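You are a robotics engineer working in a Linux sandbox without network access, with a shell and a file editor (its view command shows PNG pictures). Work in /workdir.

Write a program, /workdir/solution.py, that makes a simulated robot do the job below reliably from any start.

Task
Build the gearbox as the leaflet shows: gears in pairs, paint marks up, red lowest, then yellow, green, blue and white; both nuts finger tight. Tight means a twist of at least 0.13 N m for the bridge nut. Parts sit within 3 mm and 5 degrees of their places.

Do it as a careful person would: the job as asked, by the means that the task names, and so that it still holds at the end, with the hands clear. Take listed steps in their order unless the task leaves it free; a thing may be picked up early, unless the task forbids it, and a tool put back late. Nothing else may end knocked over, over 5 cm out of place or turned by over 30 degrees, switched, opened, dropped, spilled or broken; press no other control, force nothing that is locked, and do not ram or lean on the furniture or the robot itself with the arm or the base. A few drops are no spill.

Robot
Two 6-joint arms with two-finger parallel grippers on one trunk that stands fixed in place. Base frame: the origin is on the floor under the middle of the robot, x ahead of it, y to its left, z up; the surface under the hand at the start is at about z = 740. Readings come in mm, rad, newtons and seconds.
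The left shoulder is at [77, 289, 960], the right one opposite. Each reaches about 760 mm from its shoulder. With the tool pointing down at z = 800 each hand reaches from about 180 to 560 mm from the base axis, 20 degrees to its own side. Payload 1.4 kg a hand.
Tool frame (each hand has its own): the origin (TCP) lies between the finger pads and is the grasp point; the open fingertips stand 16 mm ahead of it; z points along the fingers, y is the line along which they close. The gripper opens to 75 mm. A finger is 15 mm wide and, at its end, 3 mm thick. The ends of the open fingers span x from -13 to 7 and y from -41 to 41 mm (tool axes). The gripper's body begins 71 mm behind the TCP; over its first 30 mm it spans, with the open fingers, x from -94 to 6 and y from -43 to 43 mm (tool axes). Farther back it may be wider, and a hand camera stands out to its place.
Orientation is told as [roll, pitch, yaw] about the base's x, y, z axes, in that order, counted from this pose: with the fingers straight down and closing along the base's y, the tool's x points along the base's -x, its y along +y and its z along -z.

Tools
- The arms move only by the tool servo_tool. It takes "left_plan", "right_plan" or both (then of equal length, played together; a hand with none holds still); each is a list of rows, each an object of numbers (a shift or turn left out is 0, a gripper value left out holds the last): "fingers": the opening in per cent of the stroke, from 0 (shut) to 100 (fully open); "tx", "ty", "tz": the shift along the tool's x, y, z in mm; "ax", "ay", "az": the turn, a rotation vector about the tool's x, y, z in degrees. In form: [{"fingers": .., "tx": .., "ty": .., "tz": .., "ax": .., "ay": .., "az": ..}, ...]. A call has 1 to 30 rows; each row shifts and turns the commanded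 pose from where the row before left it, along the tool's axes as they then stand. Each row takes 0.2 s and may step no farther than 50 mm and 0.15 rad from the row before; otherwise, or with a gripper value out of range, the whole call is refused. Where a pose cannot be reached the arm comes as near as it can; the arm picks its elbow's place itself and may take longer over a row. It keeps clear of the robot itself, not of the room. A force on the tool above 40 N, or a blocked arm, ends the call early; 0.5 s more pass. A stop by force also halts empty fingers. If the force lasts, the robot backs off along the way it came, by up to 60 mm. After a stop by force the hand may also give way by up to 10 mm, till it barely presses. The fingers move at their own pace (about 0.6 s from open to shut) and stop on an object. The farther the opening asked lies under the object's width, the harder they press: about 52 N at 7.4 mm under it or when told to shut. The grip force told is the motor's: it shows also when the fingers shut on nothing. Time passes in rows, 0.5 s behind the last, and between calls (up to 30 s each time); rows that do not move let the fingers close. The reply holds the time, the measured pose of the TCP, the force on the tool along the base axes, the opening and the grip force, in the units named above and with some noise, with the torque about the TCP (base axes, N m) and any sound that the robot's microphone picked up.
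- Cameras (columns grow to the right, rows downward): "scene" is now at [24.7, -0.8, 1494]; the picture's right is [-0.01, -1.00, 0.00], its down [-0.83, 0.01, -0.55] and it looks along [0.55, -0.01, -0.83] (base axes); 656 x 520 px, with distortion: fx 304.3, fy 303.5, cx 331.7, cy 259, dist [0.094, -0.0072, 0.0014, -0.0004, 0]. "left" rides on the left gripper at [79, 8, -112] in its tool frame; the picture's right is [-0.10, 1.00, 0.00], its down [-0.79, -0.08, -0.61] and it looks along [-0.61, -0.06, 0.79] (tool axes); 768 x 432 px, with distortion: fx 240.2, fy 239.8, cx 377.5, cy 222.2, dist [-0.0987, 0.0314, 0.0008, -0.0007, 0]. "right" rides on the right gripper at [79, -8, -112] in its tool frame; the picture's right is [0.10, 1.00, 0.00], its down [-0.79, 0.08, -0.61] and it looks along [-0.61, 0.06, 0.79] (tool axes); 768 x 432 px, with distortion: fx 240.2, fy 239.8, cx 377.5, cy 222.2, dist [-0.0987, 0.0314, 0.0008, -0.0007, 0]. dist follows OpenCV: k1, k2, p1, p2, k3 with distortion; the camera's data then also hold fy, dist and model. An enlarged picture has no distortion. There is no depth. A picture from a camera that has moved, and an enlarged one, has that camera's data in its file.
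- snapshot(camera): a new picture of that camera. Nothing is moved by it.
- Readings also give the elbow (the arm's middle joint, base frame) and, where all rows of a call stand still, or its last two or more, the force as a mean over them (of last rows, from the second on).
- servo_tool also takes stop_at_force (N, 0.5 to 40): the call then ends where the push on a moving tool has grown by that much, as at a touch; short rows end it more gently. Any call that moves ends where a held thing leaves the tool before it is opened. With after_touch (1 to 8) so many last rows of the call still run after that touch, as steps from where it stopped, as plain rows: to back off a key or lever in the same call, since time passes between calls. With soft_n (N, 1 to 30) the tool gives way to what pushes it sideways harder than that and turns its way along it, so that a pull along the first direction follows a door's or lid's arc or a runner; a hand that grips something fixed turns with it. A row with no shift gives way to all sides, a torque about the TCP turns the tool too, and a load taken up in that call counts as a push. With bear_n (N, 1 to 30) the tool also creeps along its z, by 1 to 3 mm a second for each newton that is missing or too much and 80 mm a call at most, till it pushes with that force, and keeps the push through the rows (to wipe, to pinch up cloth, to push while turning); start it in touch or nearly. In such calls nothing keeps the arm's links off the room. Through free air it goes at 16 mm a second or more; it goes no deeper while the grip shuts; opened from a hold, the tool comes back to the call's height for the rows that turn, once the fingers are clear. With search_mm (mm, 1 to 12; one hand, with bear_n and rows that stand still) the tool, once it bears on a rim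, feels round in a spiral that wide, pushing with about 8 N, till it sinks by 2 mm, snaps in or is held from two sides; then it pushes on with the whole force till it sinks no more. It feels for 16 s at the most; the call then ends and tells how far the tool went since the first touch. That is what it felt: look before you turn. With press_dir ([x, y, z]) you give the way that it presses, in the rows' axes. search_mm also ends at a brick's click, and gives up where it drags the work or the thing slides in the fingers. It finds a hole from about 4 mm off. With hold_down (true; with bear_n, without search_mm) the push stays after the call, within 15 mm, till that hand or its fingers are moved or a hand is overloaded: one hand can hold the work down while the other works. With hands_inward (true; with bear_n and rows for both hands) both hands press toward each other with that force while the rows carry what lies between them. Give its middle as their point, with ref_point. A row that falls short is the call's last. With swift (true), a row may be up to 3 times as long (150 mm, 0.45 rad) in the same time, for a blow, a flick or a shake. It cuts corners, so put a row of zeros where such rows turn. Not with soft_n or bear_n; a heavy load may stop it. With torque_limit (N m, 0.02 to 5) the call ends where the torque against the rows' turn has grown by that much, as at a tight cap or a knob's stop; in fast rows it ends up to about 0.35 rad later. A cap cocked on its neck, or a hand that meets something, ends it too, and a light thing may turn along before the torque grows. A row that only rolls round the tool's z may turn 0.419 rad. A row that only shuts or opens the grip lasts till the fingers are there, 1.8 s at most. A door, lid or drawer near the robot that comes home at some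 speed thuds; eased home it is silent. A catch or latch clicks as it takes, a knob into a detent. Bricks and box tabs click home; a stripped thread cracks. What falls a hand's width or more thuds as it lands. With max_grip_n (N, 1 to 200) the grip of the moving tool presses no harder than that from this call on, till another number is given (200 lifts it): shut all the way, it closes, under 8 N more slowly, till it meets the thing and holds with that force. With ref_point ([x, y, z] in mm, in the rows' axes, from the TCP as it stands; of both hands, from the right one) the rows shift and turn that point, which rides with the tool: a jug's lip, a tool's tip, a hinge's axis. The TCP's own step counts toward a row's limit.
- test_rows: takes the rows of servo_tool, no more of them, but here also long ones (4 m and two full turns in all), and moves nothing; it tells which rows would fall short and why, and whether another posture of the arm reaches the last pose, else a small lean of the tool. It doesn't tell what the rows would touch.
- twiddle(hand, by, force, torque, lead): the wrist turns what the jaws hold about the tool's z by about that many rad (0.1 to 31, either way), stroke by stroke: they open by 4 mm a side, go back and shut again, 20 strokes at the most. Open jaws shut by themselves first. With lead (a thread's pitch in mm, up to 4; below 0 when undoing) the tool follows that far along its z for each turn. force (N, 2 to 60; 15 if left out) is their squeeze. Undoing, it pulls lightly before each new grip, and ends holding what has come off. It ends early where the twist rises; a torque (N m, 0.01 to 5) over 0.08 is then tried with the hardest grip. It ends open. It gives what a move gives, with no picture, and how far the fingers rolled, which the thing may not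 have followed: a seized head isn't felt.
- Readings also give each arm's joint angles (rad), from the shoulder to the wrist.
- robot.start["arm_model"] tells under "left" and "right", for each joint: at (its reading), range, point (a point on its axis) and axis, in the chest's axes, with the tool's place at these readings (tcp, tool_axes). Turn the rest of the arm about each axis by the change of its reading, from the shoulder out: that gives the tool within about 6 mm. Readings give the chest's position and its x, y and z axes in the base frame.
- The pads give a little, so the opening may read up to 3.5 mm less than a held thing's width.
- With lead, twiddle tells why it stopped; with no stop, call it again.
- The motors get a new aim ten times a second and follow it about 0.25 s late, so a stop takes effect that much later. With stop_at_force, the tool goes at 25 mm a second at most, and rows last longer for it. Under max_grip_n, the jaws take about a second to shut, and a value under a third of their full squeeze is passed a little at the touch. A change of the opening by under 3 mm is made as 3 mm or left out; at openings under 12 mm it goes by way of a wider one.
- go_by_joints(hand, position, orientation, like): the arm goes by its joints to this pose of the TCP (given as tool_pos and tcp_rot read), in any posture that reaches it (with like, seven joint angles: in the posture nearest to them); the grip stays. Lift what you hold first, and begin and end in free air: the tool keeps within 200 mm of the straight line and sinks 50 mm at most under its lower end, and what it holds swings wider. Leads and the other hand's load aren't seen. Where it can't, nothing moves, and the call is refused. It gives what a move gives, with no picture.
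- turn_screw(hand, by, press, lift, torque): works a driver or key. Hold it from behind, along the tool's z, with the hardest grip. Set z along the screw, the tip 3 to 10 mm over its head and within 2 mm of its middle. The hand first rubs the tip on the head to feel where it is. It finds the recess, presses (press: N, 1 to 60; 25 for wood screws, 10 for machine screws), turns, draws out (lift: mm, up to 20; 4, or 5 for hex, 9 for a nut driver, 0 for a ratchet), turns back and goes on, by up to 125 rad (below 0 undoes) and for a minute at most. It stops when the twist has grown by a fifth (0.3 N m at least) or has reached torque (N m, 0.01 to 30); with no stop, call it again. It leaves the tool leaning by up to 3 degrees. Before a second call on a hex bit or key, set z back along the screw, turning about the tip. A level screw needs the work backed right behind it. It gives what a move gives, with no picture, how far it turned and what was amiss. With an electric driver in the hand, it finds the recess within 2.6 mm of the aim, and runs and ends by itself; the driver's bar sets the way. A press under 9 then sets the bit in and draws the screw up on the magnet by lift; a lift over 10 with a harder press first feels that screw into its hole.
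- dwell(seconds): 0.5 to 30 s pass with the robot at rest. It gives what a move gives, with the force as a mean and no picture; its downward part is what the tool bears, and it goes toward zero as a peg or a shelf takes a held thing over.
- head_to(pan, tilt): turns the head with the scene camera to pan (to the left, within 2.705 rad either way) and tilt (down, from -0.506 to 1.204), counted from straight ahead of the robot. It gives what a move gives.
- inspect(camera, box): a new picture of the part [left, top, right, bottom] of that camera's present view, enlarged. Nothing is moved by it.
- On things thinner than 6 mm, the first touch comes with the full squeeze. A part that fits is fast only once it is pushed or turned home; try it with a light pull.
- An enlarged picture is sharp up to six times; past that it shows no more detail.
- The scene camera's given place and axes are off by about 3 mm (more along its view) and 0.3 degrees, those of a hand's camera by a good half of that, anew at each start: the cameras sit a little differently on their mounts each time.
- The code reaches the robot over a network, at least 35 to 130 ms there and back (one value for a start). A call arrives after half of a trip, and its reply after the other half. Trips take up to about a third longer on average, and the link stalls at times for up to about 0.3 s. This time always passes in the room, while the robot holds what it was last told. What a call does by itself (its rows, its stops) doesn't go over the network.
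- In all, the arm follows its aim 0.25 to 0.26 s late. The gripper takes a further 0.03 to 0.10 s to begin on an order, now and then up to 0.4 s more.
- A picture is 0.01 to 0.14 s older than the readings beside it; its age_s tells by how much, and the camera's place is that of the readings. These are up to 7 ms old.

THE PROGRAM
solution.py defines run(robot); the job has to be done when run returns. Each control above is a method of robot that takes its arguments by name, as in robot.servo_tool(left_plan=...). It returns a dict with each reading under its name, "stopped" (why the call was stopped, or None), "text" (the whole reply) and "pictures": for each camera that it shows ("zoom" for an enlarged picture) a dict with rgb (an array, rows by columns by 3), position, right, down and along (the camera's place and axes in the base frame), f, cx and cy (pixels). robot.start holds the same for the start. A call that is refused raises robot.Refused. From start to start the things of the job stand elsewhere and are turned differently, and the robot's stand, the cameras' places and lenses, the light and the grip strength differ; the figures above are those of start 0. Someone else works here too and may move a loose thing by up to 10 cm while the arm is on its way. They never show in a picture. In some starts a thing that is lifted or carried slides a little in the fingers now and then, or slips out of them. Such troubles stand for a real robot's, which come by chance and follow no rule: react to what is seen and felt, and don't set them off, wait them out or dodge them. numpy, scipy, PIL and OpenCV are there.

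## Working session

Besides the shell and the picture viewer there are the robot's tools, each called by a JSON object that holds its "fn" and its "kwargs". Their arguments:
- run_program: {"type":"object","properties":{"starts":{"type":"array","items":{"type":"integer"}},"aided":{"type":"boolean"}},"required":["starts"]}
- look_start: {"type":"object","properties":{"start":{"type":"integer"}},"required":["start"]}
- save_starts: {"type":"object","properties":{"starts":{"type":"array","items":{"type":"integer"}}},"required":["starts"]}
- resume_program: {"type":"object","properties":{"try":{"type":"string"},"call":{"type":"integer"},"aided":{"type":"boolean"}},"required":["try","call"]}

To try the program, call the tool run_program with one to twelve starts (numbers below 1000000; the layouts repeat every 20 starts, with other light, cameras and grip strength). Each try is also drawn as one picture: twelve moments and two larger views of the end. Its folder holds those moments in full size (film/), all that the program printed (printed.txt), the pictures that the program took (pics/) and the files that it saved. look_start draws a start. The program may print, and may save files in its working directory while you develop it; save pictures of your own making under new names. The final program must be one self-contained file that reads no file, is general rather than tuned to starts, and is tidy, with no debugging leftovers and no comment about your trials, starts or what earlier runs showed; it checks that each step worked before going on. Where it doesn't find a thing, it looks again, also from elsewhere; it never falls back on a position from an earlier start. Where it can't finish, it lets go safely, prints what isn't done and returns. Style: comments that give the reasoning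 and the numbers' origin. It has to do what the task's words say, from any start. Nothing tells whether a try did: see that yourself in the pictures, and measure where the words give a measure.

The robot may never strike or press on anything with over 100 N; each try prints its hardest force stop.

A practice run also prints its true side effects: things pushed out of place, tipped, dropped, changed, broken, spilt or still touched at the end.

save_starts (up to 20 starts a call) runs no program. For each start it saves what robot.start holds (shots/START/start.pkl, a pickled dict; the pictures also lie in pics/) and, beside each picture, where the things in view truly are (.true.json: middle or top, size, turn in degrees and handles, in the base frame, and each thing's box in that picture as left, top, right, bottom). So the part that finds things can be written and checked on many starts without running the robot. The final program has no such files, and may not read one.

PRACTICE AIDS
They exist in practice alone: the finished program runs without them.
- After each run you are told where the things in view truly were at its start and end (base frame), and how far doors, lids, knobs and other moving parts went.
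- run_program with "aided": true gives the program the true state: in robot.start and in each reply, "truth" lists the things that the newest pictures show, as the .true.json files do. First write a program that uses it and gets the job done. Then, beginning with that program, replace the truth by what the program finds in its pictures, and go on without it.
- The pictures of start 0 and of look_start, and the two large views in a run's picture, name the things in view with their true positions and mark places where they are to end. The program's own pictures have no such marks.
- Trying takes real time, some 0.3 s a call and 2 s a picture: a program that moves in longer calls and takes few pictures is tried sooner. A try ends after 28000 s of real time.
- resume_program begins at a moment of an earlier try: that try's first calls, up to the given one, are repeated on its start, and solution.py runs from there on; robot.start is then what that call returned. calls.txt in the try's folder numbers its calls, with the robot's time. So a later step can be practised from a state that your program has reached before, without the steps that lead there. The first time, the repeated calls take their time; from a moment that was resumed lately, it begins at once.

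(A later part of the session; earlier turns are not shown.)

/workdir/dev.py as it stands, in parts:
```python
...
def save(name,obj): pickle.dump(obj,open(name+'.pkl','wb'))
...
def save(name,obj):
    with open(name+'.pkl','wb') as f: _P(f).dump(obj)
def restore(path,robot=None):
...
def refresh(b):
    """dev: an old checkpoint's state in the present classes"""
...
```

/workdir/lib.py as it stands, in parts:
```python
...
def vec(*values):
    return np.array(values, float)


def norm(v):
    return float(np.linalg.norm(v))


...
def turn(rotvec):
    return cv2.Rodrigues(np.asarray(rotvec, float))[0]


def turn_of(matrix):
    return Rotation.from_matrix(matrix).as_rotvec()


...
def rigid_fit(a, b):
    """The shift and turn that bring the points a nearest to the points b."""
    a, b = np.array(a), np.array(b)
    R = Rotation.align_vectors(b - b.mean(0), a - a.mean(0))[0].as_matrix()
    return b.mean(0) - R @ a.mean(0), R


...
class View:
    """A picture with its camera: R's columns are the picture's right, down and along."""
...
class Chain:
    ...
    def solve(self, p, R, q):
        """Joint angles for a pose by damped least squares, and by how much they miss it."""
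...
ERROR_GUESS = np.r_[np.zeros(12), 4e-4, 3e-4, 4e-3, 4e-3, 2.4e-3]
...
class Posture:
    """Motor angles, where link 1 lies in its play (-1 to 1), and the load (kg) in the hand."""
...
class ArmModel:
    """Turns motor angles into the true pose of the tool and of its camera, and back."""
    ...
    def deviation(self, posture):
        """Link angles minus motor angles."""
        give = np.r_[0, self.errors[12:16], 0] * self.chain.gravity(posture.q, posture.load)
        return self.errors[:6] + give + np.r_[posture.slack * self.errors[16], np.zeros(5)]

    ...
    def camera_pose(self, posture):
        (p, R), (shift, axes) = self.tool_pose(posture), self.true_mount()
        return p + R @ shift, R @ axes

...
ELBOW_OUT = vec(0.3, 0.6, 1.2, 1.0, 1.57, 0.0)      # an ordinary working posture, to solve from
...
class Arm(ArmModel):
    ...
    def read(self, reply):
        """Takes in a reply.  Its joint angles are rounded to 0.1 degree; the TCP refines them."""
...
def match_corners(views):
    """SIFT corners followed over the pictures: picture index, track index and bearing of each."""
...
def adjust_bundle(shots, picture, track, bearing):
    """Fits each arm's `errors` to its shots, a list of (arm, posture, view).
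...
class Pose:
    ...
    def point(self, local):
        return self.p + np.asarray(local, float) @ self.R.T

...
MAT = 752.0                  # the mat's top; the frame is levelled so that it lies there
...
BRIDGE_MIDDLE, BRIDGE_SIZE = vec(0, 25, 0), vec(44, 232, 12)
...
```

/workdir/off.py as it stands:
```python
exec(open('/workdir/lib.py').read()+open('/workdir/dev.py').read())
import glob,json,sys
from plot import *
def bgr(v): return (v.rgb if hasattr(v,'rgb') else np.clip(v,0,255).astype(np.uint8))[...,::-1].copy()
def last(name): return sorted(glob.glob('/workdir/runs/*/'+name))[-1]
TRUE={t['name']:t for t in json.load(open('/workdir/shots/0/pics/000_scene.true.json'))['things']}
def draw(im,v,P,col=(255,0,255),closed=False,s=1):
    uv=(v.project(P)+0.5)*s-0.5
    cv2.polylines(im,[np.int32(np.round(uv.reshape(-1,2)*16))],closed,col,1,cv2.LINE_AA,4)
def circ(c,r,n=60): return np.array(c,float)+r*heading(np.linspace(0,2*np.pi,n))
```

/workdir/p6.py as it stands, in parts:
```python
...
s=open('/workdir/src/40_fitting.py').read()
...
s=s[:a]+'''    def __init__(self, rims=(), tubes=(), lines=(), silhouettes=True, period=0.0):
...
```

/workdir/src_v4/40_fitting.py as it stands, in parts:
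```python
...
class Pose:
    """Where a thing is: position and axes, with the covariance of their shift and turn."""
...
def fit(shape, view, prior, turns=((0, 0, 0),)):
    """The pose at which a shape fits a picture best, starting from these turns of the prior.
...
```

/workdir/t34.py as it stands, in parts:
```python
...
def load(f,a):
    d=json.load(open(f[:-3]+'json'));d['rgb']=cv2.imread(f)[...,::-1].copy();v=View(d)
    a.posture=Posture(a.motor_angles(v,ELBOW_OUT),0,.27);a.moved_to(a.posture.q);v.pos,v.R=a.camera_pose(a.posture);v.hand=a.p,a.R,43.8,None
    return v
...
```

View /workdir/runs/057_start104/film.png

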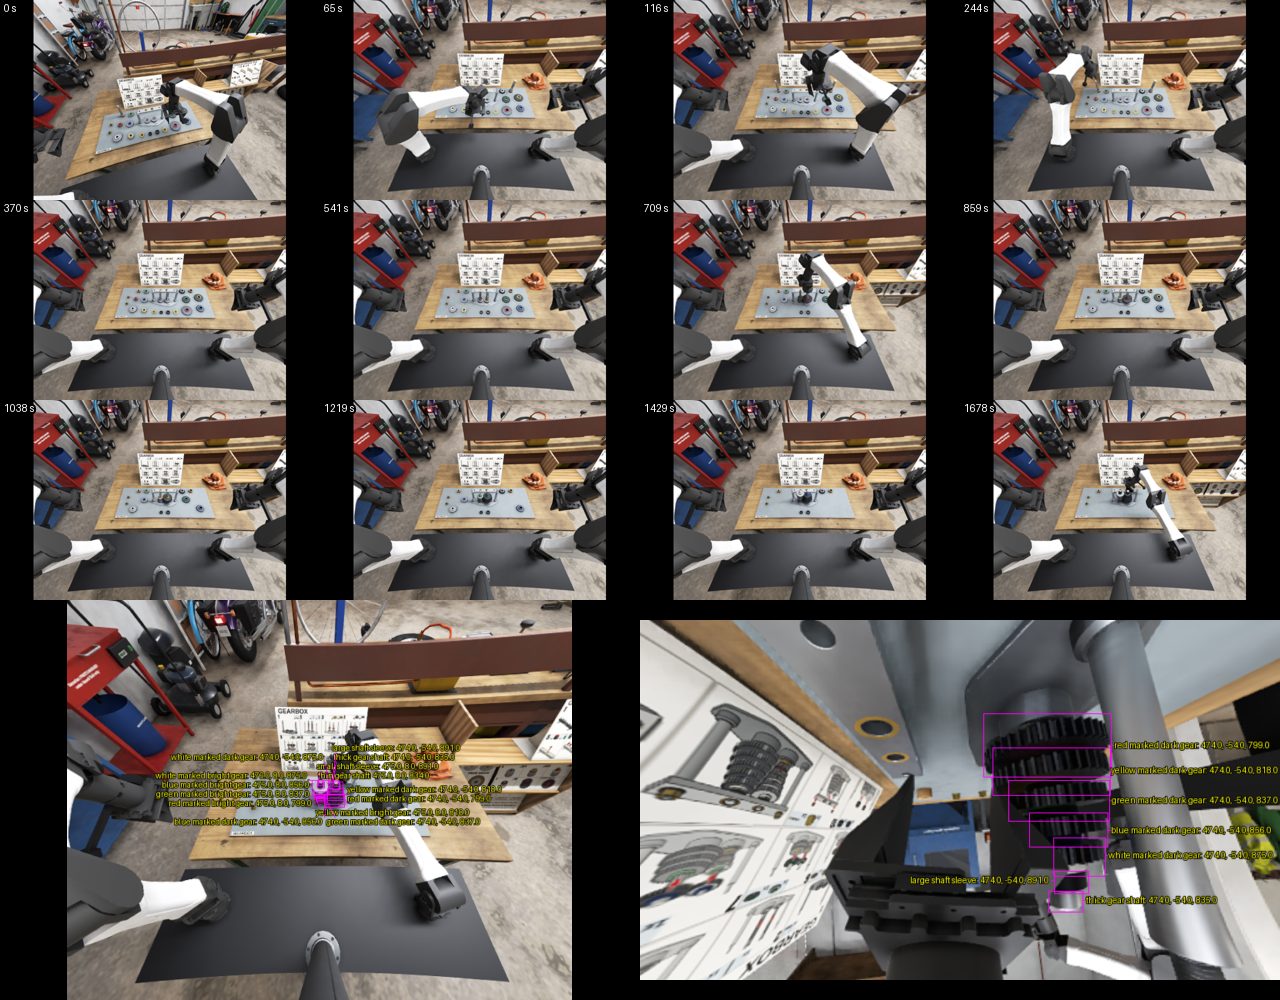

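```bash
cd /workdir; sed -n '/^def observe/,$p' src/40_fitting.py; grep -n "^def sight" -A16 src/50_survey.py; cat > t61.py <<'E'
exec(open('off.py').read())
def note(*a): pass
for d in sys.argv[1:]:
    out=[]
    for f in sorted(glob.glob('runs/'+d+'/obs/*.pkl')):
        shape,prior,turns,view,pose=restore(f)
        if abs(prior.cov[0,0]-25)<1e-3 and abs(prior.cov[2,2]-0.96**2)<1e-3:
            q=fit(shape,view,Pose(pose.p,pose.R,(5,5,6),0.02,0.04));q=fit(shape,view,Pose(q.p,q.R,(3,3,4),0.02,0.04))
            out.append('%s(%.0f,%.0f) %.2f>%.2f dz %.1f>%.1f'%(f[-7:-4],*prior.p[:2],pose.support,q.support,pose.p[2]-prior.p[2],q.p[2]-prior.p[2]))
    print(d,'; '.join(out))
E
python3 t61.py 057_start104 057_start103 057_start105
```

```text
92:def sight(arm, part, prior, shape=None, turns=((0, 0, 0),)):
93-    """Measures a part where it should be; what does not show is looked at again from higher up."""
94-    for rise, enough in ((0, 0.25), (15, 0.15)):     # a part gives 0.3 to 0.8, an empty place under 0.1
95-        if rise:
96-            arm.go(arm.goal[0] + rise * UP, step=8)
97-        pose, view = observe(arm, shape or part.outline(), prior, turns)
98-        note('   like', part.name, '%.2f' % likeness(part, view, pose))  # DEV
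99-        if likeness(part, view, pose) > enough:
100-            part.pose = pose
101-            return pose
102-    raise Trouble(f"the {part.name} is not to be seen where it should be")
057_start104 017(598,227) 0.47>0.71 dz -0.4>-3.0; 026(598,-299) 0.76>0.77 dz 0.2>0.8; 033(364,65) 0.64>0.74 dz -0.2>-0.4; 038(364,-126) 0.61>0.69 dz 0.3>1.3; 043(501,242) 0.54>0.62 dz -1.4>-2.8; 048(379,-227) 0.66>0.69 dz 0.7>2.0; 053(379,150) 0.75>0.75 dz -0.5>-0.7; 060(516,-358) 0.68>0.68 dz 1.0>2.2; 074(517,-357) 0.67>0.67 dz 0.7>1.7; 079(592,151) 0.41>0.55 dz -1.2>-3.3; 080(588,149) 0.42>0.55 dz -1.0>-3.2; 081(593,148) 0.43>0.58 dz -1.2>-3.2; 086(496,-237) 0.68>0.69 dz -0.1>0.4; 091(491,161) 0.46>0.47 dz -0.9>-2.0; 092(494,159) 0.52>0.57 dz -0.8>-2.2; 097(400,-348) 0.64>0.73 dz 1.6>3.8; 102(395,252) 0.59>0.63 dz -1.1>-2.2; 111(594,-212) 0.70>0.70 dz -0.8>-1.0; 116(360,-1) 0.67>0.72 dz 0.1>0.2; 121(360,-61) 0.68>0.71 dz 0.4>0.7; 126(606,-55) 0.40>0.73 dz -1.0>-3.1
057_start103 017(591,222) 0.70>0.70 dz -0.0>-0.0; 024(593,-298) 0.62>0.75 dz -0.4>-1.3; 031(361,61) 0.65>0.68 dz -0.9>-1.5; 036(362,-129) 0.53>0.72 dz -1.2>-2.7; 042(496,237) 0.63>0.63 dz -0.3>-0.7; 047(377,-229) 0.64>0.67 dz -1.4>-2.9; 052(376,147) 0.59>0.57 dz -0.6>-0.8; 057(513,-359) 0.65>0.65 dz -1.5>-2.6; 062(586,148) 0.59>0.60 dz -0.7>-1.4; 067(493,-238) 0.62>0.65 dz -1.3>-2.5; 074(486,157) 0.54>0.54 dz -0.6>-1.2; 079(398,-349) 0.09>0.09 dz 0.3>3.3; 080(398,-349) 0.08>0.09 dz 0.4>0.4; 081(365,-414) 0.58>0.64 dz -1.6>-3.0; 086(390,246) 0.65>0.63 dz -0.5>-0.7; 091(590,-213) 0.73>0.73 dz -0.7>-1.4; 098(357,-4) 0.79>0.80 dz -1.3>-1.8; 103(357,-64) 0.49>0.60 dz -1.3>-2.6; 108(601,-57) 0.33>0.69 dz -1.1>-3.7; 124(515,312) 0.81>0.82 dz 0.3>0.4; 151(445,312) 0.75>0.73 dz 0.5>0.4; 153(359,-1) 0.79>0.81 dz -0.9>-1.6
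057_start105 017(588,225) 0.73>0.78 dz -0.2>-1.0; 024(591,-291) 0.70>0.73 dz -0.1>-0.5; 031(361,65) 0.64>0.65 dz 0.2>0.5; 036(362,-123) 0.76>0.75 dz 0.3>0.8; 041(494,240) 0.58>0.59 dz -0.8>-1.3; 046(377,-223) 0.69>0.69 dz 0.4>0.9; 053(375,150) 0.56>0.57 dz 0.1>0.3; 058(512,-351) 0.66>0.66 dz -0.3>-0.3; 063(584,151) 0.59>0.60 dz -0.9>-1.7; 068(491,-232) 0.66>0.66 dz -0.3>-0.1; 075(485,161) 0.56>0.56 dz -0.6>-1.1; 080(398,-342) 0.62>0.63 dz 0.3>0.8; 087(390,249) 0.66>0.67 dz -0.3>-0.2; 096(588,-207) 0.74>0.74 dz -0.7>-1.0; 103(356,1) 0.82>0.80 dz 0.4>0.7; 108(357,-59) 0.68>0.67 dz 0.1>0.3; 113(599,-52) 0.70>0.74 dz -0.8>-1.8; 139(444,314) 0.83>0.83 dz 0.2>0.4; 166(514,314) 0.76>0.76 dz 0.0>-0.2; 168(356,1) 0.72>0.75 dz 0.9>1.6
```

```bash
cd /workdir; cat > t62.py <<'E'
"""collects tour shots and hover sightings of the runs for judging calibrations"""
exec(open('off.py').read())
def note(*a): pass
import os
for d in sorted(glob.glob('runs/057_*')+glob.glob('runs/054_*')+glob.glob('runs/040_*')):
    cps=sorted(glob.glob(d+'/cp*.pkl'),key=lambda f:int(f.split('cp')[-1][:-4]))
    out='/tmp/cal_%s.pkl'%d.split('start')[1]
    if len(cps)<2 or os.path.exists(out): continue
    b=refresh(restore(cps[1]));b.reference=None
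    shots=[];prev={}
    for f in sorted(glob.glob(d+'/pics/*_zoom.png'),key=lambda f:int(f.split('/')[-1].split('_')[0])):
        rgb=cv2.imread(f)[...,::-1].copy()
        if rgb.shape[1]!=768: continue
        j=json.load(open(f[:-3]+'json'));j['rgb']=rgb;v=View(j);a=b.arms[len(shots)//14]
        R=v.R@a.mount[1].T;p=v.pos-R@a.mount[0];q,miss=a.chain.solve(p,R,ELBOW_OUT)
        if miss>0.1: print('miss',miss)
        q0=prev.get(a.name,a.chain.solve(*a.parking,ELBOW_OUT)[0]);prev[a.name]=q
        shots.append((a,Posture(q,-np.sign(q[0]-q0[0])),v))
        if len(shots)==28: break
    M=match_corners([v for _,_,v in shots])
    seen=[]
    for f in sorted(glob.glob(d+'/obs/*.pkl')):
        shape,prior,turns,view,pose=restore(f)
        if abs(prior.cov[0,0]-25)<1e-3 and abs(prior.cov[2,2]-0.96**2)<1e-3:
            q=fit(shape,view,Pose(pose.p,pose.R,(5,5,6),0.02,0.04));q=fit(shape,view,Pose(q.p,q.R,(3,3,4),0.02,0.04))
            if q.support<0.5: continue
            best=[]
            for a in b.arms:
                l,miss=a.links.solve(*view.hand[:2],ELBOW_OUT);m=l
                for _ in range(4): m=l-a.deviation(Posture(m))
                best.append((miss+norm(a.camera_pose(Posture(m))[0]-view.pos),a.name,m))
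            _,name,m=min(best,key=lambda x:x[0]);p=q.p if shape.period<6 else q.point(BRIDGE_MIDDLE)
            seen.append((name,m,view.R.T@(p-view.pos),p))
    for _,_,v in shots: v.rgb=v.rgb[:2,:2].copy()
    save(out[:-4],(b,shots,M,seen));print(d,len(M[0]),len(seen),flush=True)
E
cat runs/057_start104/pics/019_zoom.json; python3 t62.py; python3 -c "
import json
for t in json.load(open('/workdir/shots/0/pics/000_scene.true.json'))['things']: print(t['name'],t.get('centre'),t.get('size'))" | head -30
```

```text
{"position": [257.5, 279.3, 1111.7], "right": [0.3901, 0.9208, -0.0008], "down": [0.7293, -0.3084, 0.6107], "along": [0.5622, -0.2388, -0.7918], "f": 225.9, "cx": 378.5, "cy": 224.9, "age_s": 0.04}runs/040_start41 3967 0
runs/040_start42 4481 0
runs/040_start47 4186 0
runs/040_start48 3540 0
runs/040_start49 3113 0
runs/040_start51 4897 0
runs/054_start60 4405 20
runs/054_start72 4411 20
runs/054_start73 3260 20
runs/054_start75 4380 20
runs/054_start76 5431 20
runs/054_start77 3437 20
runs/054_start79 4086 19
runs/057_start101 4216 20
runs/057_start103 4431 20
runs/057_start104 4091 20
runs/057_start105 4321 20
runs/057_start106 3808 19
miss 0.3978802709067606
runs/057_start111 5329 21
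thin gear shaft [590.0, 225.0, 829.0] [17.0, 17.0, 155.0]
small thrust collar [360.0, 65.0, 756.0] [33.0, 33.0, 8.0]
red marked bright gear [495.0, 240.0, 761.0] [34.0, 34.0, 19.0]
yellow marked bright gear [375.0, 150.0, 761.0] [42.0, 42.0, 19.0]
green marked bright gear [585.0, 150.0, 761.0] [50.0, 50.0, 19.0]
blue marked bright gear [485.0, 160.0, 761.0] [58.0, 58.0, 19.0]
white marked bright gear [390.0, 250.0, 761.0] [66.0, 66.0, 19.0]
small shaft sleeve [355.0, 0.0, 758.0] [28.0, 28.0, 12.0]
thick gear shaft [590.0, -295.0, 829.0] [22.0, 22.0, 155.0]
large thrust collar [360.0, -125.0, 756.0] [38.0, 38.0, 8.0]
red marked dark gear [375.0, -225.0, 761.0] [86.0, 86.0, 19.0]
yellow marked dark gear [510.0, -355.0, 761.0] [78.0, 78.0, 19.0]
green marked dark gear [490.0, -235.0, 761.0] [70.0, 70.0, 19.0]
blue marked dark gear [395.0, -345.0, 761.0] [62.0, 62.0, 19.0]
white marked dark gear [587.0, -210.0, 761.0] [54.0, 54.0, 19.0]
large shaft sleeve [355.0, -60.0, 758.0] [33.0, 33.0, 12.0]
```

```bash
cd /workdir; cat > t63.py <<'E'
exec(open('off.py').read())
TOPS=np.array([[*t['centre'][:2],MAT+t['size'][2]] for t in TRUE.values() if 'size' in t and t['centre'][2]<835])
TOPS=np.vstack([TOPS,[[600,-31,764]]])[:16]
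S0,G0=ERROR_SPREAD.copy(),ERROR_GUESS.copy()
tp,ee,dv=ArmModel.tool_pose,ArmModel.error_effects,ArmModel.deviation
def tool_pose(a,po):
    p,R=tp(a,po);e=a.errors;T=turn(vec(e[20],e[21],0));c=a.links.points[0]
    return c+T@(p-c)+e[17:20],T@R
def error_effects(a,po):
    J=ee(a,po);r=a.camera_pose(po)[0]-a.links.points[0]
    return np.hstack([J,np.eye(6,3),np.vstack([np.cross(np.eye(3)[:2],r).T,np.eye(3,2)])])
ArmModel.tool_pose,ArmModel.error_effects=tool_pose,error_effects
def variant(shift=1e-3,tilt=1e-6,j=None,give=None,guess=None):
    global ERROR_SPREAD,ERROR_GUESS
    ERROR_SPREAD=np.r_[S0,[shift]*3,[tilt]*2];ERROR_GUESS=np.r_[G0,np.zeros(5)]
    if j is not None: ERROR_SPREAD[:6]=np.radians(j)
    if give is not None: ERROR_SPREAD[12:17]=give
    if guess is not None: ERROR_GUESS[12:17]=guess
DATA={f.split('_')[1][:-4]:restore(f) for f in sorted(glob.glob('/tmp/cal_*.pkl'))}
def judge(name,verbose=False):
    rows=[];E=[]
    for s,(b,shots,M,seen) in DATA.items():
        if not seen: continue
        for a in b.arms: a.errors=ERROR_GUESS.copy();a.links=a.chain
        adjust_bundle(shots,*M);arms={a.name:a for a in b.arms};P=[];T=[];who=[]
        for n,m,local,p in seen:
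            k=np.linalg.norm(TOPS-p,axis=1).argmin()
            if norm(TOPS[k]-p)>14 or any((TOPS[k]==t).all() for t in T): continue
            c,R=arms[n].camera_pose(Posture(m));P.append(c+R@local);T.append(TOPS[k]);who.append(k)
        t,R=rigid_fit(P,T);r=np.array(P)@R.T+t-T;rows.append((s,np.sqrt((r**2).mean(0)),np.abs(r[:,2]).max(),dict(zip(who,r))))
        E+=[a.errors for a in b.arms]
        if verbose:
            for a in b.arms:
                e=a.errors;print(s,a.name[0],np.degrees(e[:6]).round(2),e[6:9].round(1),(e[12:17]*1e3).round(2),e[17:20].round(1),np.degrees(e[20:]).round(2))
    E=np.array(E)
    print(name,'rms',np.sqrt(np.mean([r[1]**2 for r in rows],0)),'zmax',' '.join('%.1f'%r[2] for r in rows))
    print('    cam',E[:,6:9].mean(0),E[:,6:9].std(0),'j',np.degrees(E[:,:6].mean(0)),np.degrees(E[:,:6].std(0)),'give',1e3*E[:,12:17].mean(0),1e3*E[:,12:17].std(0),flush=True)
    return rows,E
if __name__=='__main__':
    variant();judge('now')
    variant(15,j=[.5,2,2,3,3,4]);rows,E=judge('shift',True)
    print(np.array([np.mean([r[3][k] for r in rows if k in r[3]],0) for k in range(16)]).T)
    variant(15,.01,j=[.5,2,2,3,3,4]);judge('shift+tilt')
E
python3 t63.py
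```

```text
now rms [0.69 0.67 0.39] zmax 0.9 0.9 1.0 0.5 1.1 0.8 0.6 1.0 0.7 0.7 0.7 1.0 0.9
    cam [ 0.45 -0.39 -1.25] [1.6  0.89 1.34] j [ 0.03  0.29  0.19 -0.53  0.17  0.75] [1.53 0.3  0.35 2.4  1.22 2.02] give [0.6  0.31 6.35 8.86 2.46] [0.14 0.03 1.5  0.61 0.19]
101 l [ 0.32  0.05 -0.27 -2.71  1.87 -2.22] [ 1.  -1.   0.3] [0.63 0.31 4.81 8.62 2.5 ] [-2.  -2.  -0.6] [-0.  0.]
101 r [ 0.32  0.27 -0.16 -2.86  0.41  3.64] [-1.3 -0.1 -2.1] [0.42 0.29 5.8  8.41 2.25] [-2.1 -1.   0.9] [ 0. -0.]
103 l [-0.01 -0.16 -0.17 -2.02 -0.39  1.67] [ 1.3  0.  -0.4] [0.62 0.31 4.86 8.97 2.56] [ 5.6 -0.  -0.8] [-0.  0.]
103 r [ 0.06 -0.55  0.33 -5.3   0.61 -0.54] [-0.5 -0.5 -0.7] [0.43 0.28 4.7  8.84 2.61] [-6.6 -0.8  1.5] [ 0. -0.]
104 l [ 0.36  0.53  0.24 -2.38  2.17  0.61] [1.8 0.8 0.2] [0.56 0.31 4.63 8.92 2.41] [-19.8   0.8   3.2] [-0.  0.]
104 r [ 0.14  0.65  0.73  5.12 -1.11  0.95] [ 1.9  0.4 -3.9] [0.23 0.37 8.08 8.44 3.  ] [17.6 -2.2 -2. ] [ 0. -0.]
105 l [-0.07  0.47 -0.34  1.29 -1.13  0.69] [ 1.3 -0.5 -1.7] [ 0.62  0.29  7.3  10.04  2.68] [ 4.4  1.1 -0.4] [ 0. -0.]
105 r [ 0.01  0.31  0.4  -1.77  0.45 -1.55] [-0.6  0.2 -0.4] [0.59 0.3  5.6  8.41 2.33] [-7.5 -0.5  3.5] [-0.  0.]
106 l [0.47 0.46 0.26 1.3  1.05 1.77] [-0.8  0.5 -0.3] [0.4  0.3  6.36 8.94 2.58] [ 4.2  0.4 -1.1] [-0. -0.]
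106 r [ 0.53  0.25 -0.08 -0.28  2.16  1.22] [ 3.2  0.  -1.5] [0.68 0.32 6.21 8.18 2.16] [-5.6  0.   1.5] [0. 0.]
111 l [0.08 0.06 0.18 1.62 0.17 1.3 ] [ 3.5 -0.2 -3.4] [0.64 0.29 7.26 9.34 2.76] [3.2 1.5 2.2] [-0.  0.]
111 r [ 0.17  0.4  -0.06 -0.47  0.63  1.42] [-0.8 -0.9 -0.4] [0.44 0.3  6.56 8.71 2.34] [-7.9 -0.7  3.2] [ 0. -0.]
60 l [ 0.09  0.69  0.04 -2.21  0.14 -1.21] [-1.5  0.3  2.1] [0.54 0.29 5.68 8.34 2.43] [-4.5  0.7  1.5] [ 0. -0.]
60 r [ 0.05  0.46  0.2  -0.94  0.02  0.85] [ 0.6 -1.8 -1.5] [0.61 0.33 6.03 8.04 2.37] [ 1.6 -1.5  1.3] [-0.  0.]
72 l [ 0.17  0.43  0.13 -3.08 -0.13 -2.2 ] [ 0.4 -0.7 -0.6] [0.65 0.3  5.47 9.05 2.43] [-13.7   0.    2.4] [ 0. -0.]
72 r [ 0.05  0.49  0.48  1.62 -0.09  2.04] [-1.6  0.6 -0. ] [0.62 0.3  6.45 8.82 2.47] [ 6.4 -1.5 -1.6] [-0.  0.]
73 l [0.19 0.57 0.03 0.19 1.39 1.9 ] [ 1.5  0.2 -2.2] [0.59 0.3  7.14 8.25 2.45] [ 6.9  0.2 -0.2] [ 0. -0.]
73 r [ 0.28  0.7  -0.19 -3.55  0.65  4.08] [-2.7 -0.3  0.1] [0.51 0.26 4.76 7.86 2.46] [-8.6 -0.3  1.1] [-0.  0.]
75 l [-0.38  0.57 -0.1  -0.64 -1.55 -3.77] [ 1.4 -1.3 -1.3] [0.66 0.29 6.22 9.38 2.49] [-7.1  2.6  0.7] [0. 0.]
75 r [-0.46  0.53  0.65  2.33 -1.15  4.28] [ 0.5  0.4 -2. ] [0.42 0.31 8.15 9.1  2.59] [ 5.9 -1.8  0.4] [-0. -0.]
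76 l [0.15 0.07 0.74 2.06 1.03 0.39] [ 0.6 -1.4 -0.1] [0.56 0.27 7.78 8.85 2.55] [-2.3 -1.1  2.9] [-0. -0.]
76 r [ 0.13  0.38 -0.34  3.06  0.13  1.24] [-0.6 -1.  -0.5] [0.44 0.29 8.53 9.28 2.59] [-0.1 -1.  -0.1] [0. 0.]
77 l [-0.02  0.32  0.03 -4.08 -0.08  1.13] [ 2.1 -1.9 -0.1] [0.79 0.29 5.3  9.1  2.47] [-9.7  1.2  1.9] [0. 0.]
77 r [-0.11  0.9  -0.06 -0.72 -1.39 -1.08] [ 4.1  0.2 -3. ] [0.44 0.27 5.92 8.85 2.39] [ 6.4 -1.6  2.2] [-0. -0.]
79 l [-0.36  0.93  0.78  1.9   1.38  4.44] [ 1.4 -0.3 -1.4] [0.4  0.29 8.35 9.03 2.59] [5.5 2.  0.5] [ 0. -0.]
79 r [-0.29  0.62  0.35 -1.98 -3.3  -0.54] [-0.2 -1.  -0.7] [0.77 0.33 5.13 8.55 2.61] [-7.1 -2.7  1.4] [-0.  0.]
shift rms [0.69 0.55 0.38] zmax 0.9 0.9 0.9 0.5 1.0 0.9 0.7 0.9 0.7 0.8 0.6 1.1 0.8
    cam [ 0.62 -0.36 -0.98] [1.62 0.72 1.27] j [ 0.07  0.4   0.15 -0.56  0.15  0.79] [0.24 0.31 0.33 2.45 1.23 2.02] give [0.55 0.3  6.27 8.78 2.5 ] [0.13 0.02 1.19 0.47 0.16]
[[-0.52 -0.43  0.28 -0.24  0.18  0.51  0.22 -0.71  0.45 -0.18 -0.01  0.05  0.05 -0.07  0.71 -0.26]
 [ 0.12  0.28  0.08  0.35 -0.1  -0.04  0.29  0.11 -0.36  0.19 -0.03 -0.59 -0.16 -0.47 -0.14  0.46]
 [ 0.68 -0.   -0.29  0.07 -0.43 -0.27  0.01 -0.07  0.29  0.19  0.06 -0.19 -0.14  0.16 -0.11 -0.05]]
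shift+tilt rms [0.66 0.47 0.34] zmax 0.8 0.8 0.7 0.5 0.8 0.8 0.7 1.0 0.7 0.8 0.6 1.1 0.7
    cam [ 0.65 -0.35 -0.96] [1.61 0.71 1.26] j [ 0.07  0.41  0.15 -0.57  0.16  0.78] [0.25 0.33 0.36 2.42 1.24 2.02] give [0.56 0.3  6.36 8.79 2.49] [0.07 0.02 1.21 0.46 0.16]
```

```bash
cd /workdir; cat > t64.py <<'E'
src=open('t63.py').read().split("if __name__")[0];exec(src)
def frames(name):
    print(name)
    for s,(b,shots,M,seen) in DATA.items():
        if not seen: continue
        for a in b.arms: a.errors=ERROR_GUESS.copy();a.links=a.chain
        adjust_bundle(shots,*M);arms={a.name:a for a in b.arms};P=[];T=[];O=[]
        for n,m,local,p in seen:
            k=np.linalg.norm(TOPS-p,axis=1).argmin()
            if norm(TOPS[k]-p)>14 or any((TOPS[k]==t).all() for t in T): continue
            c,R=arms[n].camera_pose(Posture(m));P.append(c+R@local);T.append(TOPS[k]);O.append(p)
        t,R=rigid_fit(P,T);t2,R2=rigid_fit(O,T);c=vec(475,-30,770)
        # the table's plane by the corners
        pos,Rs,corners,sd=adjust_bundle.dev;C=corners@R.T+t
        near=(np.abs(C[:,2]-740)<8)&(C[:,0]>230)&(C[:,0]<800)&(np.abs(C[:,1])<600)
        A=np.c_[np.ones(near.sum()),C[near,:2]-c[:2]];z=C[near,2];w=np.ones(len(z))
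        for _ in range(15): k=np.linalg.lstsq(A*w[:,None],z*w,rcond=None)[0];w=1/np.sqrt(1+((z-A@k)/0.7)**2)
        print(s,'BA frame',np.degrees(turn_of(R)),(t+R@c-c).round(1),'| levelled',np.degrees(turn_of(R2)),(t2+R2@c-c).round(1),'| table',near.sum(),k[0].round(1),np.degrees(k[1:]))
variant(15,j=[.5,2,2,3,3,4]);frames('shift')
E
python3 t64.py
```

```text
shift
101 BA frame [-0.05 -0.24 -0.05] [-9.2 -2.4  4.6] | levelled [-0.07  0.13  0.21] [-4.2 -3.7  1.3] | table 294 740.0 [-0.29  0.  ]
103 BA frame [ 0.18 -0.16 -0.09] [-14.1   3.5   2.5] | levelled [-0.2   0.2  -0.37] [-3.   2.9  1.6] | table 310 740.1 [-0.37 -0.  ]
104 BA frame [ 0.03 -1.03 -0.34] [11.5 -3.4  6.7] | levelled [ 0.47 -0.67  0.38] [-6.1  0.   0.5] | table 375 739.9 [-0.17 -0.05]
105 BA frame [ 0.13 -0.85  0.24] [4.5 2.9 4.6] | levelled [ 0.1  -0.32 -0.36] [-0.8 -1.8  0.3] | table 370 740.7 [-0.    0.06]
106 BA frame [ 0.28 -0.65  0.04] [6.8 1.8 5.3] | levelled [ 0.2  -0.24 -0.02] [ 0.3 -0.1  0.3] | table 227 740.1 [-0.27  0.06]
111 BA frame [-0.03 -0.6   0.03] [ 8.3 -0.3  2.4] | levelled [ 0.01 -0.38 -0.04] [-2.2 -3.1  0.6] | table 408 740.3 [-0.23  0.01]
60 BA frame [ 0.11 -1.01 -0.06] [-0.3  0.4  7.3] | levelled [ 0.2  -0.26  0.03] [-3.3  0.2  0.5] | table 420 740.4 [-0.04  0.06]
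72 BA frame [-0.13 -1.11  0.13] [ 6.  -0.4  7.4] | levelled [ 0.05 -0.3  -0.01] [-8.9 -3.9 -0.2] | table 495 740.5 [ 0.11 -0.06]
73 BA frame [ 0.02 -1.07 -0.23] [-2.5 -1.9  7.7] | levelled [-0.07  0.04  0.06] [-6.7 -6.9  0.5] | table 243 740.5 [-0.    0.07]
75 BA frame [ 0.02 -1.13  0.18] [10.3 -1.6  7. ] | levelled [ 0.07 -0.38 -0.32] [-1.9 -0.2 -0.3] | table 415 740.0 [-0.13 -0.01]
76 BA frame [-0.06 -0.65 -0.28] [15.6 -0.7  2. ] | levelled [ 0.08 -0.32  0.07] [ 7.2 -4.1  0.2] | table 502 740.3 [-0.06  0.  ]
77 BA frame [-0.03 -1.06 -0.11] [-5.4 -0.2  6.8] | levelled [ 0.03 -0.47  0.08] [-4.6  1.2  0.6] | table 221 740.8 [ 0.14 -0.16]
79 BA frame [-0.01 -1.32 -0.56] [ 8.1 -5.1  9.3] | levelled [ 0.22 -0.34  0.29] [-2.6  0.1 -0. ] | table 360 740.0 [-0.11 -0.04]
```

```bash
cd /workdir; sed -n '/^class Pose/,/^def /p' src/40_fitting.py | head -60; sed -n '/^def fit(/,$p' src/40_fitting.py; sed -n '/^def likeness/,/^def search/p' src/50_survey.py; sed -n '/^def observe/,/^def sight/p' src/50_survey.py
```

```text
class Pose:
    """Where a thing is: position and axes, with the covariance of their shift and turn."""

    def __init__(self, p, R=np.eye(3), shift=0.0, tilt=0.0, spin=0.0):
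        self.p, self.R, self.cov, self.support = np.array(p, float), R, np.zeros((6, 6)), 0.0
        self.cov = self.loosened(shift, tilt, spin).cov

    def loosened(self, shift, tilt=0.0, spin=0.0):
        """The same pose, less sure by so much; `shift` is one number or one for each axis."""
        pose, along = copy(self), np.outer(self.R[:, 2], self.R[:, 2])
        pose.cov = self.cov + 1e-9 * np.eye(6)
        pose.cov[:3, :3] += np.diag(np.broadcast_to(shift, 3) ** 2.0)
        pose.cov[3:, 3:] += tilt ** 2 * (np.eye(3) - along) + spin ** 2 * along
        return pose

    def moved(self, p, R):
        """This pose, told in a frame that lies at p with the axes R, in the outer frame."""
        pose, both = copy(self), np.kron(np.eye(2), R)
        pose.p, pose.R, pose.cov = p + R @ self.p, R @ self.R, both @ self.cov @ both.T
        return pose

    def at(self, local, R=np.eye(3)):
        """The pose of another frame on the same thing."""
        pose, lever = copy(self), np.eye(6)
        pose.p, pose.R = self.point(local), self.R @ R
        lever[:3, 3:] = -cross_matrix(pose.p - self.p)
        pose.cov = lever @ self.cov @ lever.T
        return pose

    def seen_from(self, p, R):
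        return self.moved(-R.T @ p, R.T)

    def point(self, local):
        return self.p + np.asarray(local, float) @ self.R.T

    @property
    def axis(self):
        return self.R[:, 2]


def visible_edges(shape, view, p, R):
def fit(shape, view, prior, turns=((0, 0, 0),)):
    """The pose at which a shape fits a picture best, starting from these turns of the prior.
    Its `support` is the share of its edges that the picture shows."""
    # Distance is told by apparent size, which blur and chamfers falsify by some tenths of a per
    # cent; the fit takes that as extra freedom, and what it used of it is taken out afterwards.
    ray, loose = np.r_[prior.p - view.pos, 0, 0, 0], copy(prior)
    loose.cov, loose.support = prior.cov + np.outer(ray, ray) * 0.004 ** 2, 0.0
    starts = [(p, R) for R in (turn(rotvec) @ prior.R for rotvec in turns)
              for p in rough_places(shape, view, loose, R, 3 if len(turns) < 3 else 1)]
    pose = max([loose] + [refined(shape, view, loose, p, R) for p, R in starts],
               key=lambda pose: pose.support)
    gain = prior.cov @ np.linalg.inv(loose.cov)
    step = gain @ np.r_[pose.p - prior.p, turn_of(pose.R @ prior.R.T)]
    pose.p, pose.R = prior.p + step[:3], turn(step[3:]) @ prior.R
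    pose.cov = prior.cov - gain @ prior.cov + gain @ pose.cov @ gain.T
    return pose
def likeness(part, view, pose, by_teeth=False):
    """0 to 1: how surely the thing that was fitted at this pose is that part."""
    # The bridge's outline is its own, and its bushes turn pale in glare.
    if part.kind == "bridge" or pose.axis @ unit(view.pos - pose.p) < 0.2:
        return pose.support
    # A shaft that passes through the part may hide half of its marks.
    value = pose.support * np.percentile(tint_likeness(view.colours(pose.point(part.mark)), part.tint), 67)
    return value * min(1, 0.1 + 2 * toothed(view, pose, part.teeth)) if by_teeth and part.teeth else value


def search(part, tiles):
def observe(arm, shape, prior, turns=((0, 0, 0),)):
    """Takes an enlarged picture of where a thing should be, and fits its shape there."""
    spread = 2.5 * np.sqrt(np.diag(prior.cov)[:3])
    view = arm.look(prior.point(shape.corners(4)) + np.array(list(product(*zip(-spread, spread)))) @ prior.R.T)
    return fit(shape, view, prior, turns), view


def sight(arm, part, prior, shape=None, turns=((0, 0, 0),)):
```

```bash
cd /workdir; cat > t65.py <<'E'
src=open('t63.py').read().split("if __name__")[0];exec(src)
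import re
base={s:{a.name:a.errors.copy() for a in d[0].arms} for s,d in DATA.items()}
held={}
for s in DATA:
    L=open(glob.glob('runs/0[45][047]_start%s/log.txt'%s)[0]).read().split('\n');out={'left':[],'right':[]};arm=None
    for l in L:
        if l.startswith('plan left') or l.startswith('plan right'): arm=l.split()[1]
        m=re.match(r'held (.*) (gear|collar|sleeve) \[([^\]]*)\]',l)
        if m and arm: out[arm].append([float(x) for x in m[3].split()]);arm=None
    held[s]={k:np.median(v,0) for k,v in out.items()}
def test(name):
    r=[]
    for s,(b,shots,M,seen) in DATA.items():
        for a in b.arms: a.errors=ERROR_GUESS.copy();a.links=a.chain
        adjust_bundle(shots,*M)
        for a in b.arms:
            e0,e=base[s][a.name],a.errors;ray=vec(0,0,15)-a.mount[0]
            r.append((held[s][a.name][1]+(e[6:9]-e0[6:9]+np.cross(e[9:12]-e0[9:12],ray))[1],a.side))
    r=np.array(r);print(name,'mean l/r',r[::2,0].mean().round(2),r[1::2,0].mean().round(2),'rms',np.sqrt((r[:,0]**2).mean()).round(2),r[:,0].round(1),flush=True)
variant();test('now')
variant(15,j=[.5,2,2,3,3,4]);test('shift')
variant(15,.01,j=[.5,2,2,3,3,4]);test('shift+tilt')
variant(15,.01,j=[.3,.4,.4,3,3,3],give=[1e-4,.5e-4,2e-3,1e-3,.3e-3],guess=[.55e-3,.3e-3,6.3e-3,8.8e-3,2.5e-3]);test('tight')
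judge('tight')
E
python3 t65.py
```

```text
numpy/_core/fromnumeric.py:3860: RuntimeWarning: Mean of empty slice.
  return _methods._mean(a, axis=axis, dtype=dtype,
numpy/_core/_methods.py:144: RuntimeWarning: invalid value encountered in scalar divide
  ret = ret.dtype.type(ret / rcount)
Traceback (most recent call last):
  File "/workdir/t65.py", line 21, in <module>
    variant();test('now')
              ~~~~^^^^^^^
  File "/workdir/t65.py", line 19, in test
    r.append((held[s][a.name][1]+(e[6:9]-e0[6:9]+np.cross(e[9:12]-e0[9:12],ray))[1],a.side))
              ~~~~~~~~~~~~~~~^^^
IndexError: invalid index to scalar variable.
```

```bash
cd /workdir; sed -i "s/^base={/DATA={s:d for s,d in DATA.items() if d[3]}\nbase={/" t65.py; python3 t65.py
```

```text
now mean l/r -0.06 -0.46 rms 0.54 [-0.2 -0.1 -0.8 -0.6  0.3 -0.3  0.2 -0.3  0.1 -0.1 -0.2 -0.3 -0.8 -0.1  0.6 -0.3  0.4 -0.6 -0.  -1.  -0.5  0.1 -0.2 -1.4  0.3 -1. ]
shift mean l/r -0.41 -0.05 rms 0.49 [ 0.  -0.3 -1.  -0.4 -0.6  0.4 -0.   0.   0.1  0.  -0.5  0.2 -1.2  0.4  0.2  0.   0.3 -0.4 -0.9 -0.1 -0.5  0.1 -0.6 -0.7 -0.4  0. ]
shift+tilt mean l/r -0.39 -0.05 rms 0.46 [ 0.2 -0.3 -0.8 -0.4 -0.5  0.4 -0.   0.  -0.1 -0.2 -0.4  0.3 -1.3  0.3  0.1  0.1  0.2 -0.4 -0.8  0.1 -0.6  0.1 -0.5 -0.3 -0.6 -0.3]
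tight mean l/r -0.38 -0.07 rms 0.46 [ 0.2 -0.3 -0.8 -0.4 -0.5  0.4 -0.  -0.  -0.  -0.2 -0.4  0.3 -1.3  0.3  0.1  0.1  0.3 -0.5 -0.8  0.1 -0.6  0.  -0.5 -0.3 -0.7 -0.3]
tight rms [0.65 0.46 0.34] zmax 0.9 0.7 0.8 0.6 0.9 0.8 0.7 1.0 0.7 0.8 0.7 1.1 0.7
    cam [ 0.61 -0.36 -0.9 ] [1.62 0.72 1.29] j [ 0.07  0.36  0.16 -0.55  0.16  0.78] [0.24 0.28 0.32 2.43 1.24 2.02] give [0.57 0.3  6.65 9.31 2.5 ] [0.01 0.   0.97 0.07 0.06]
```

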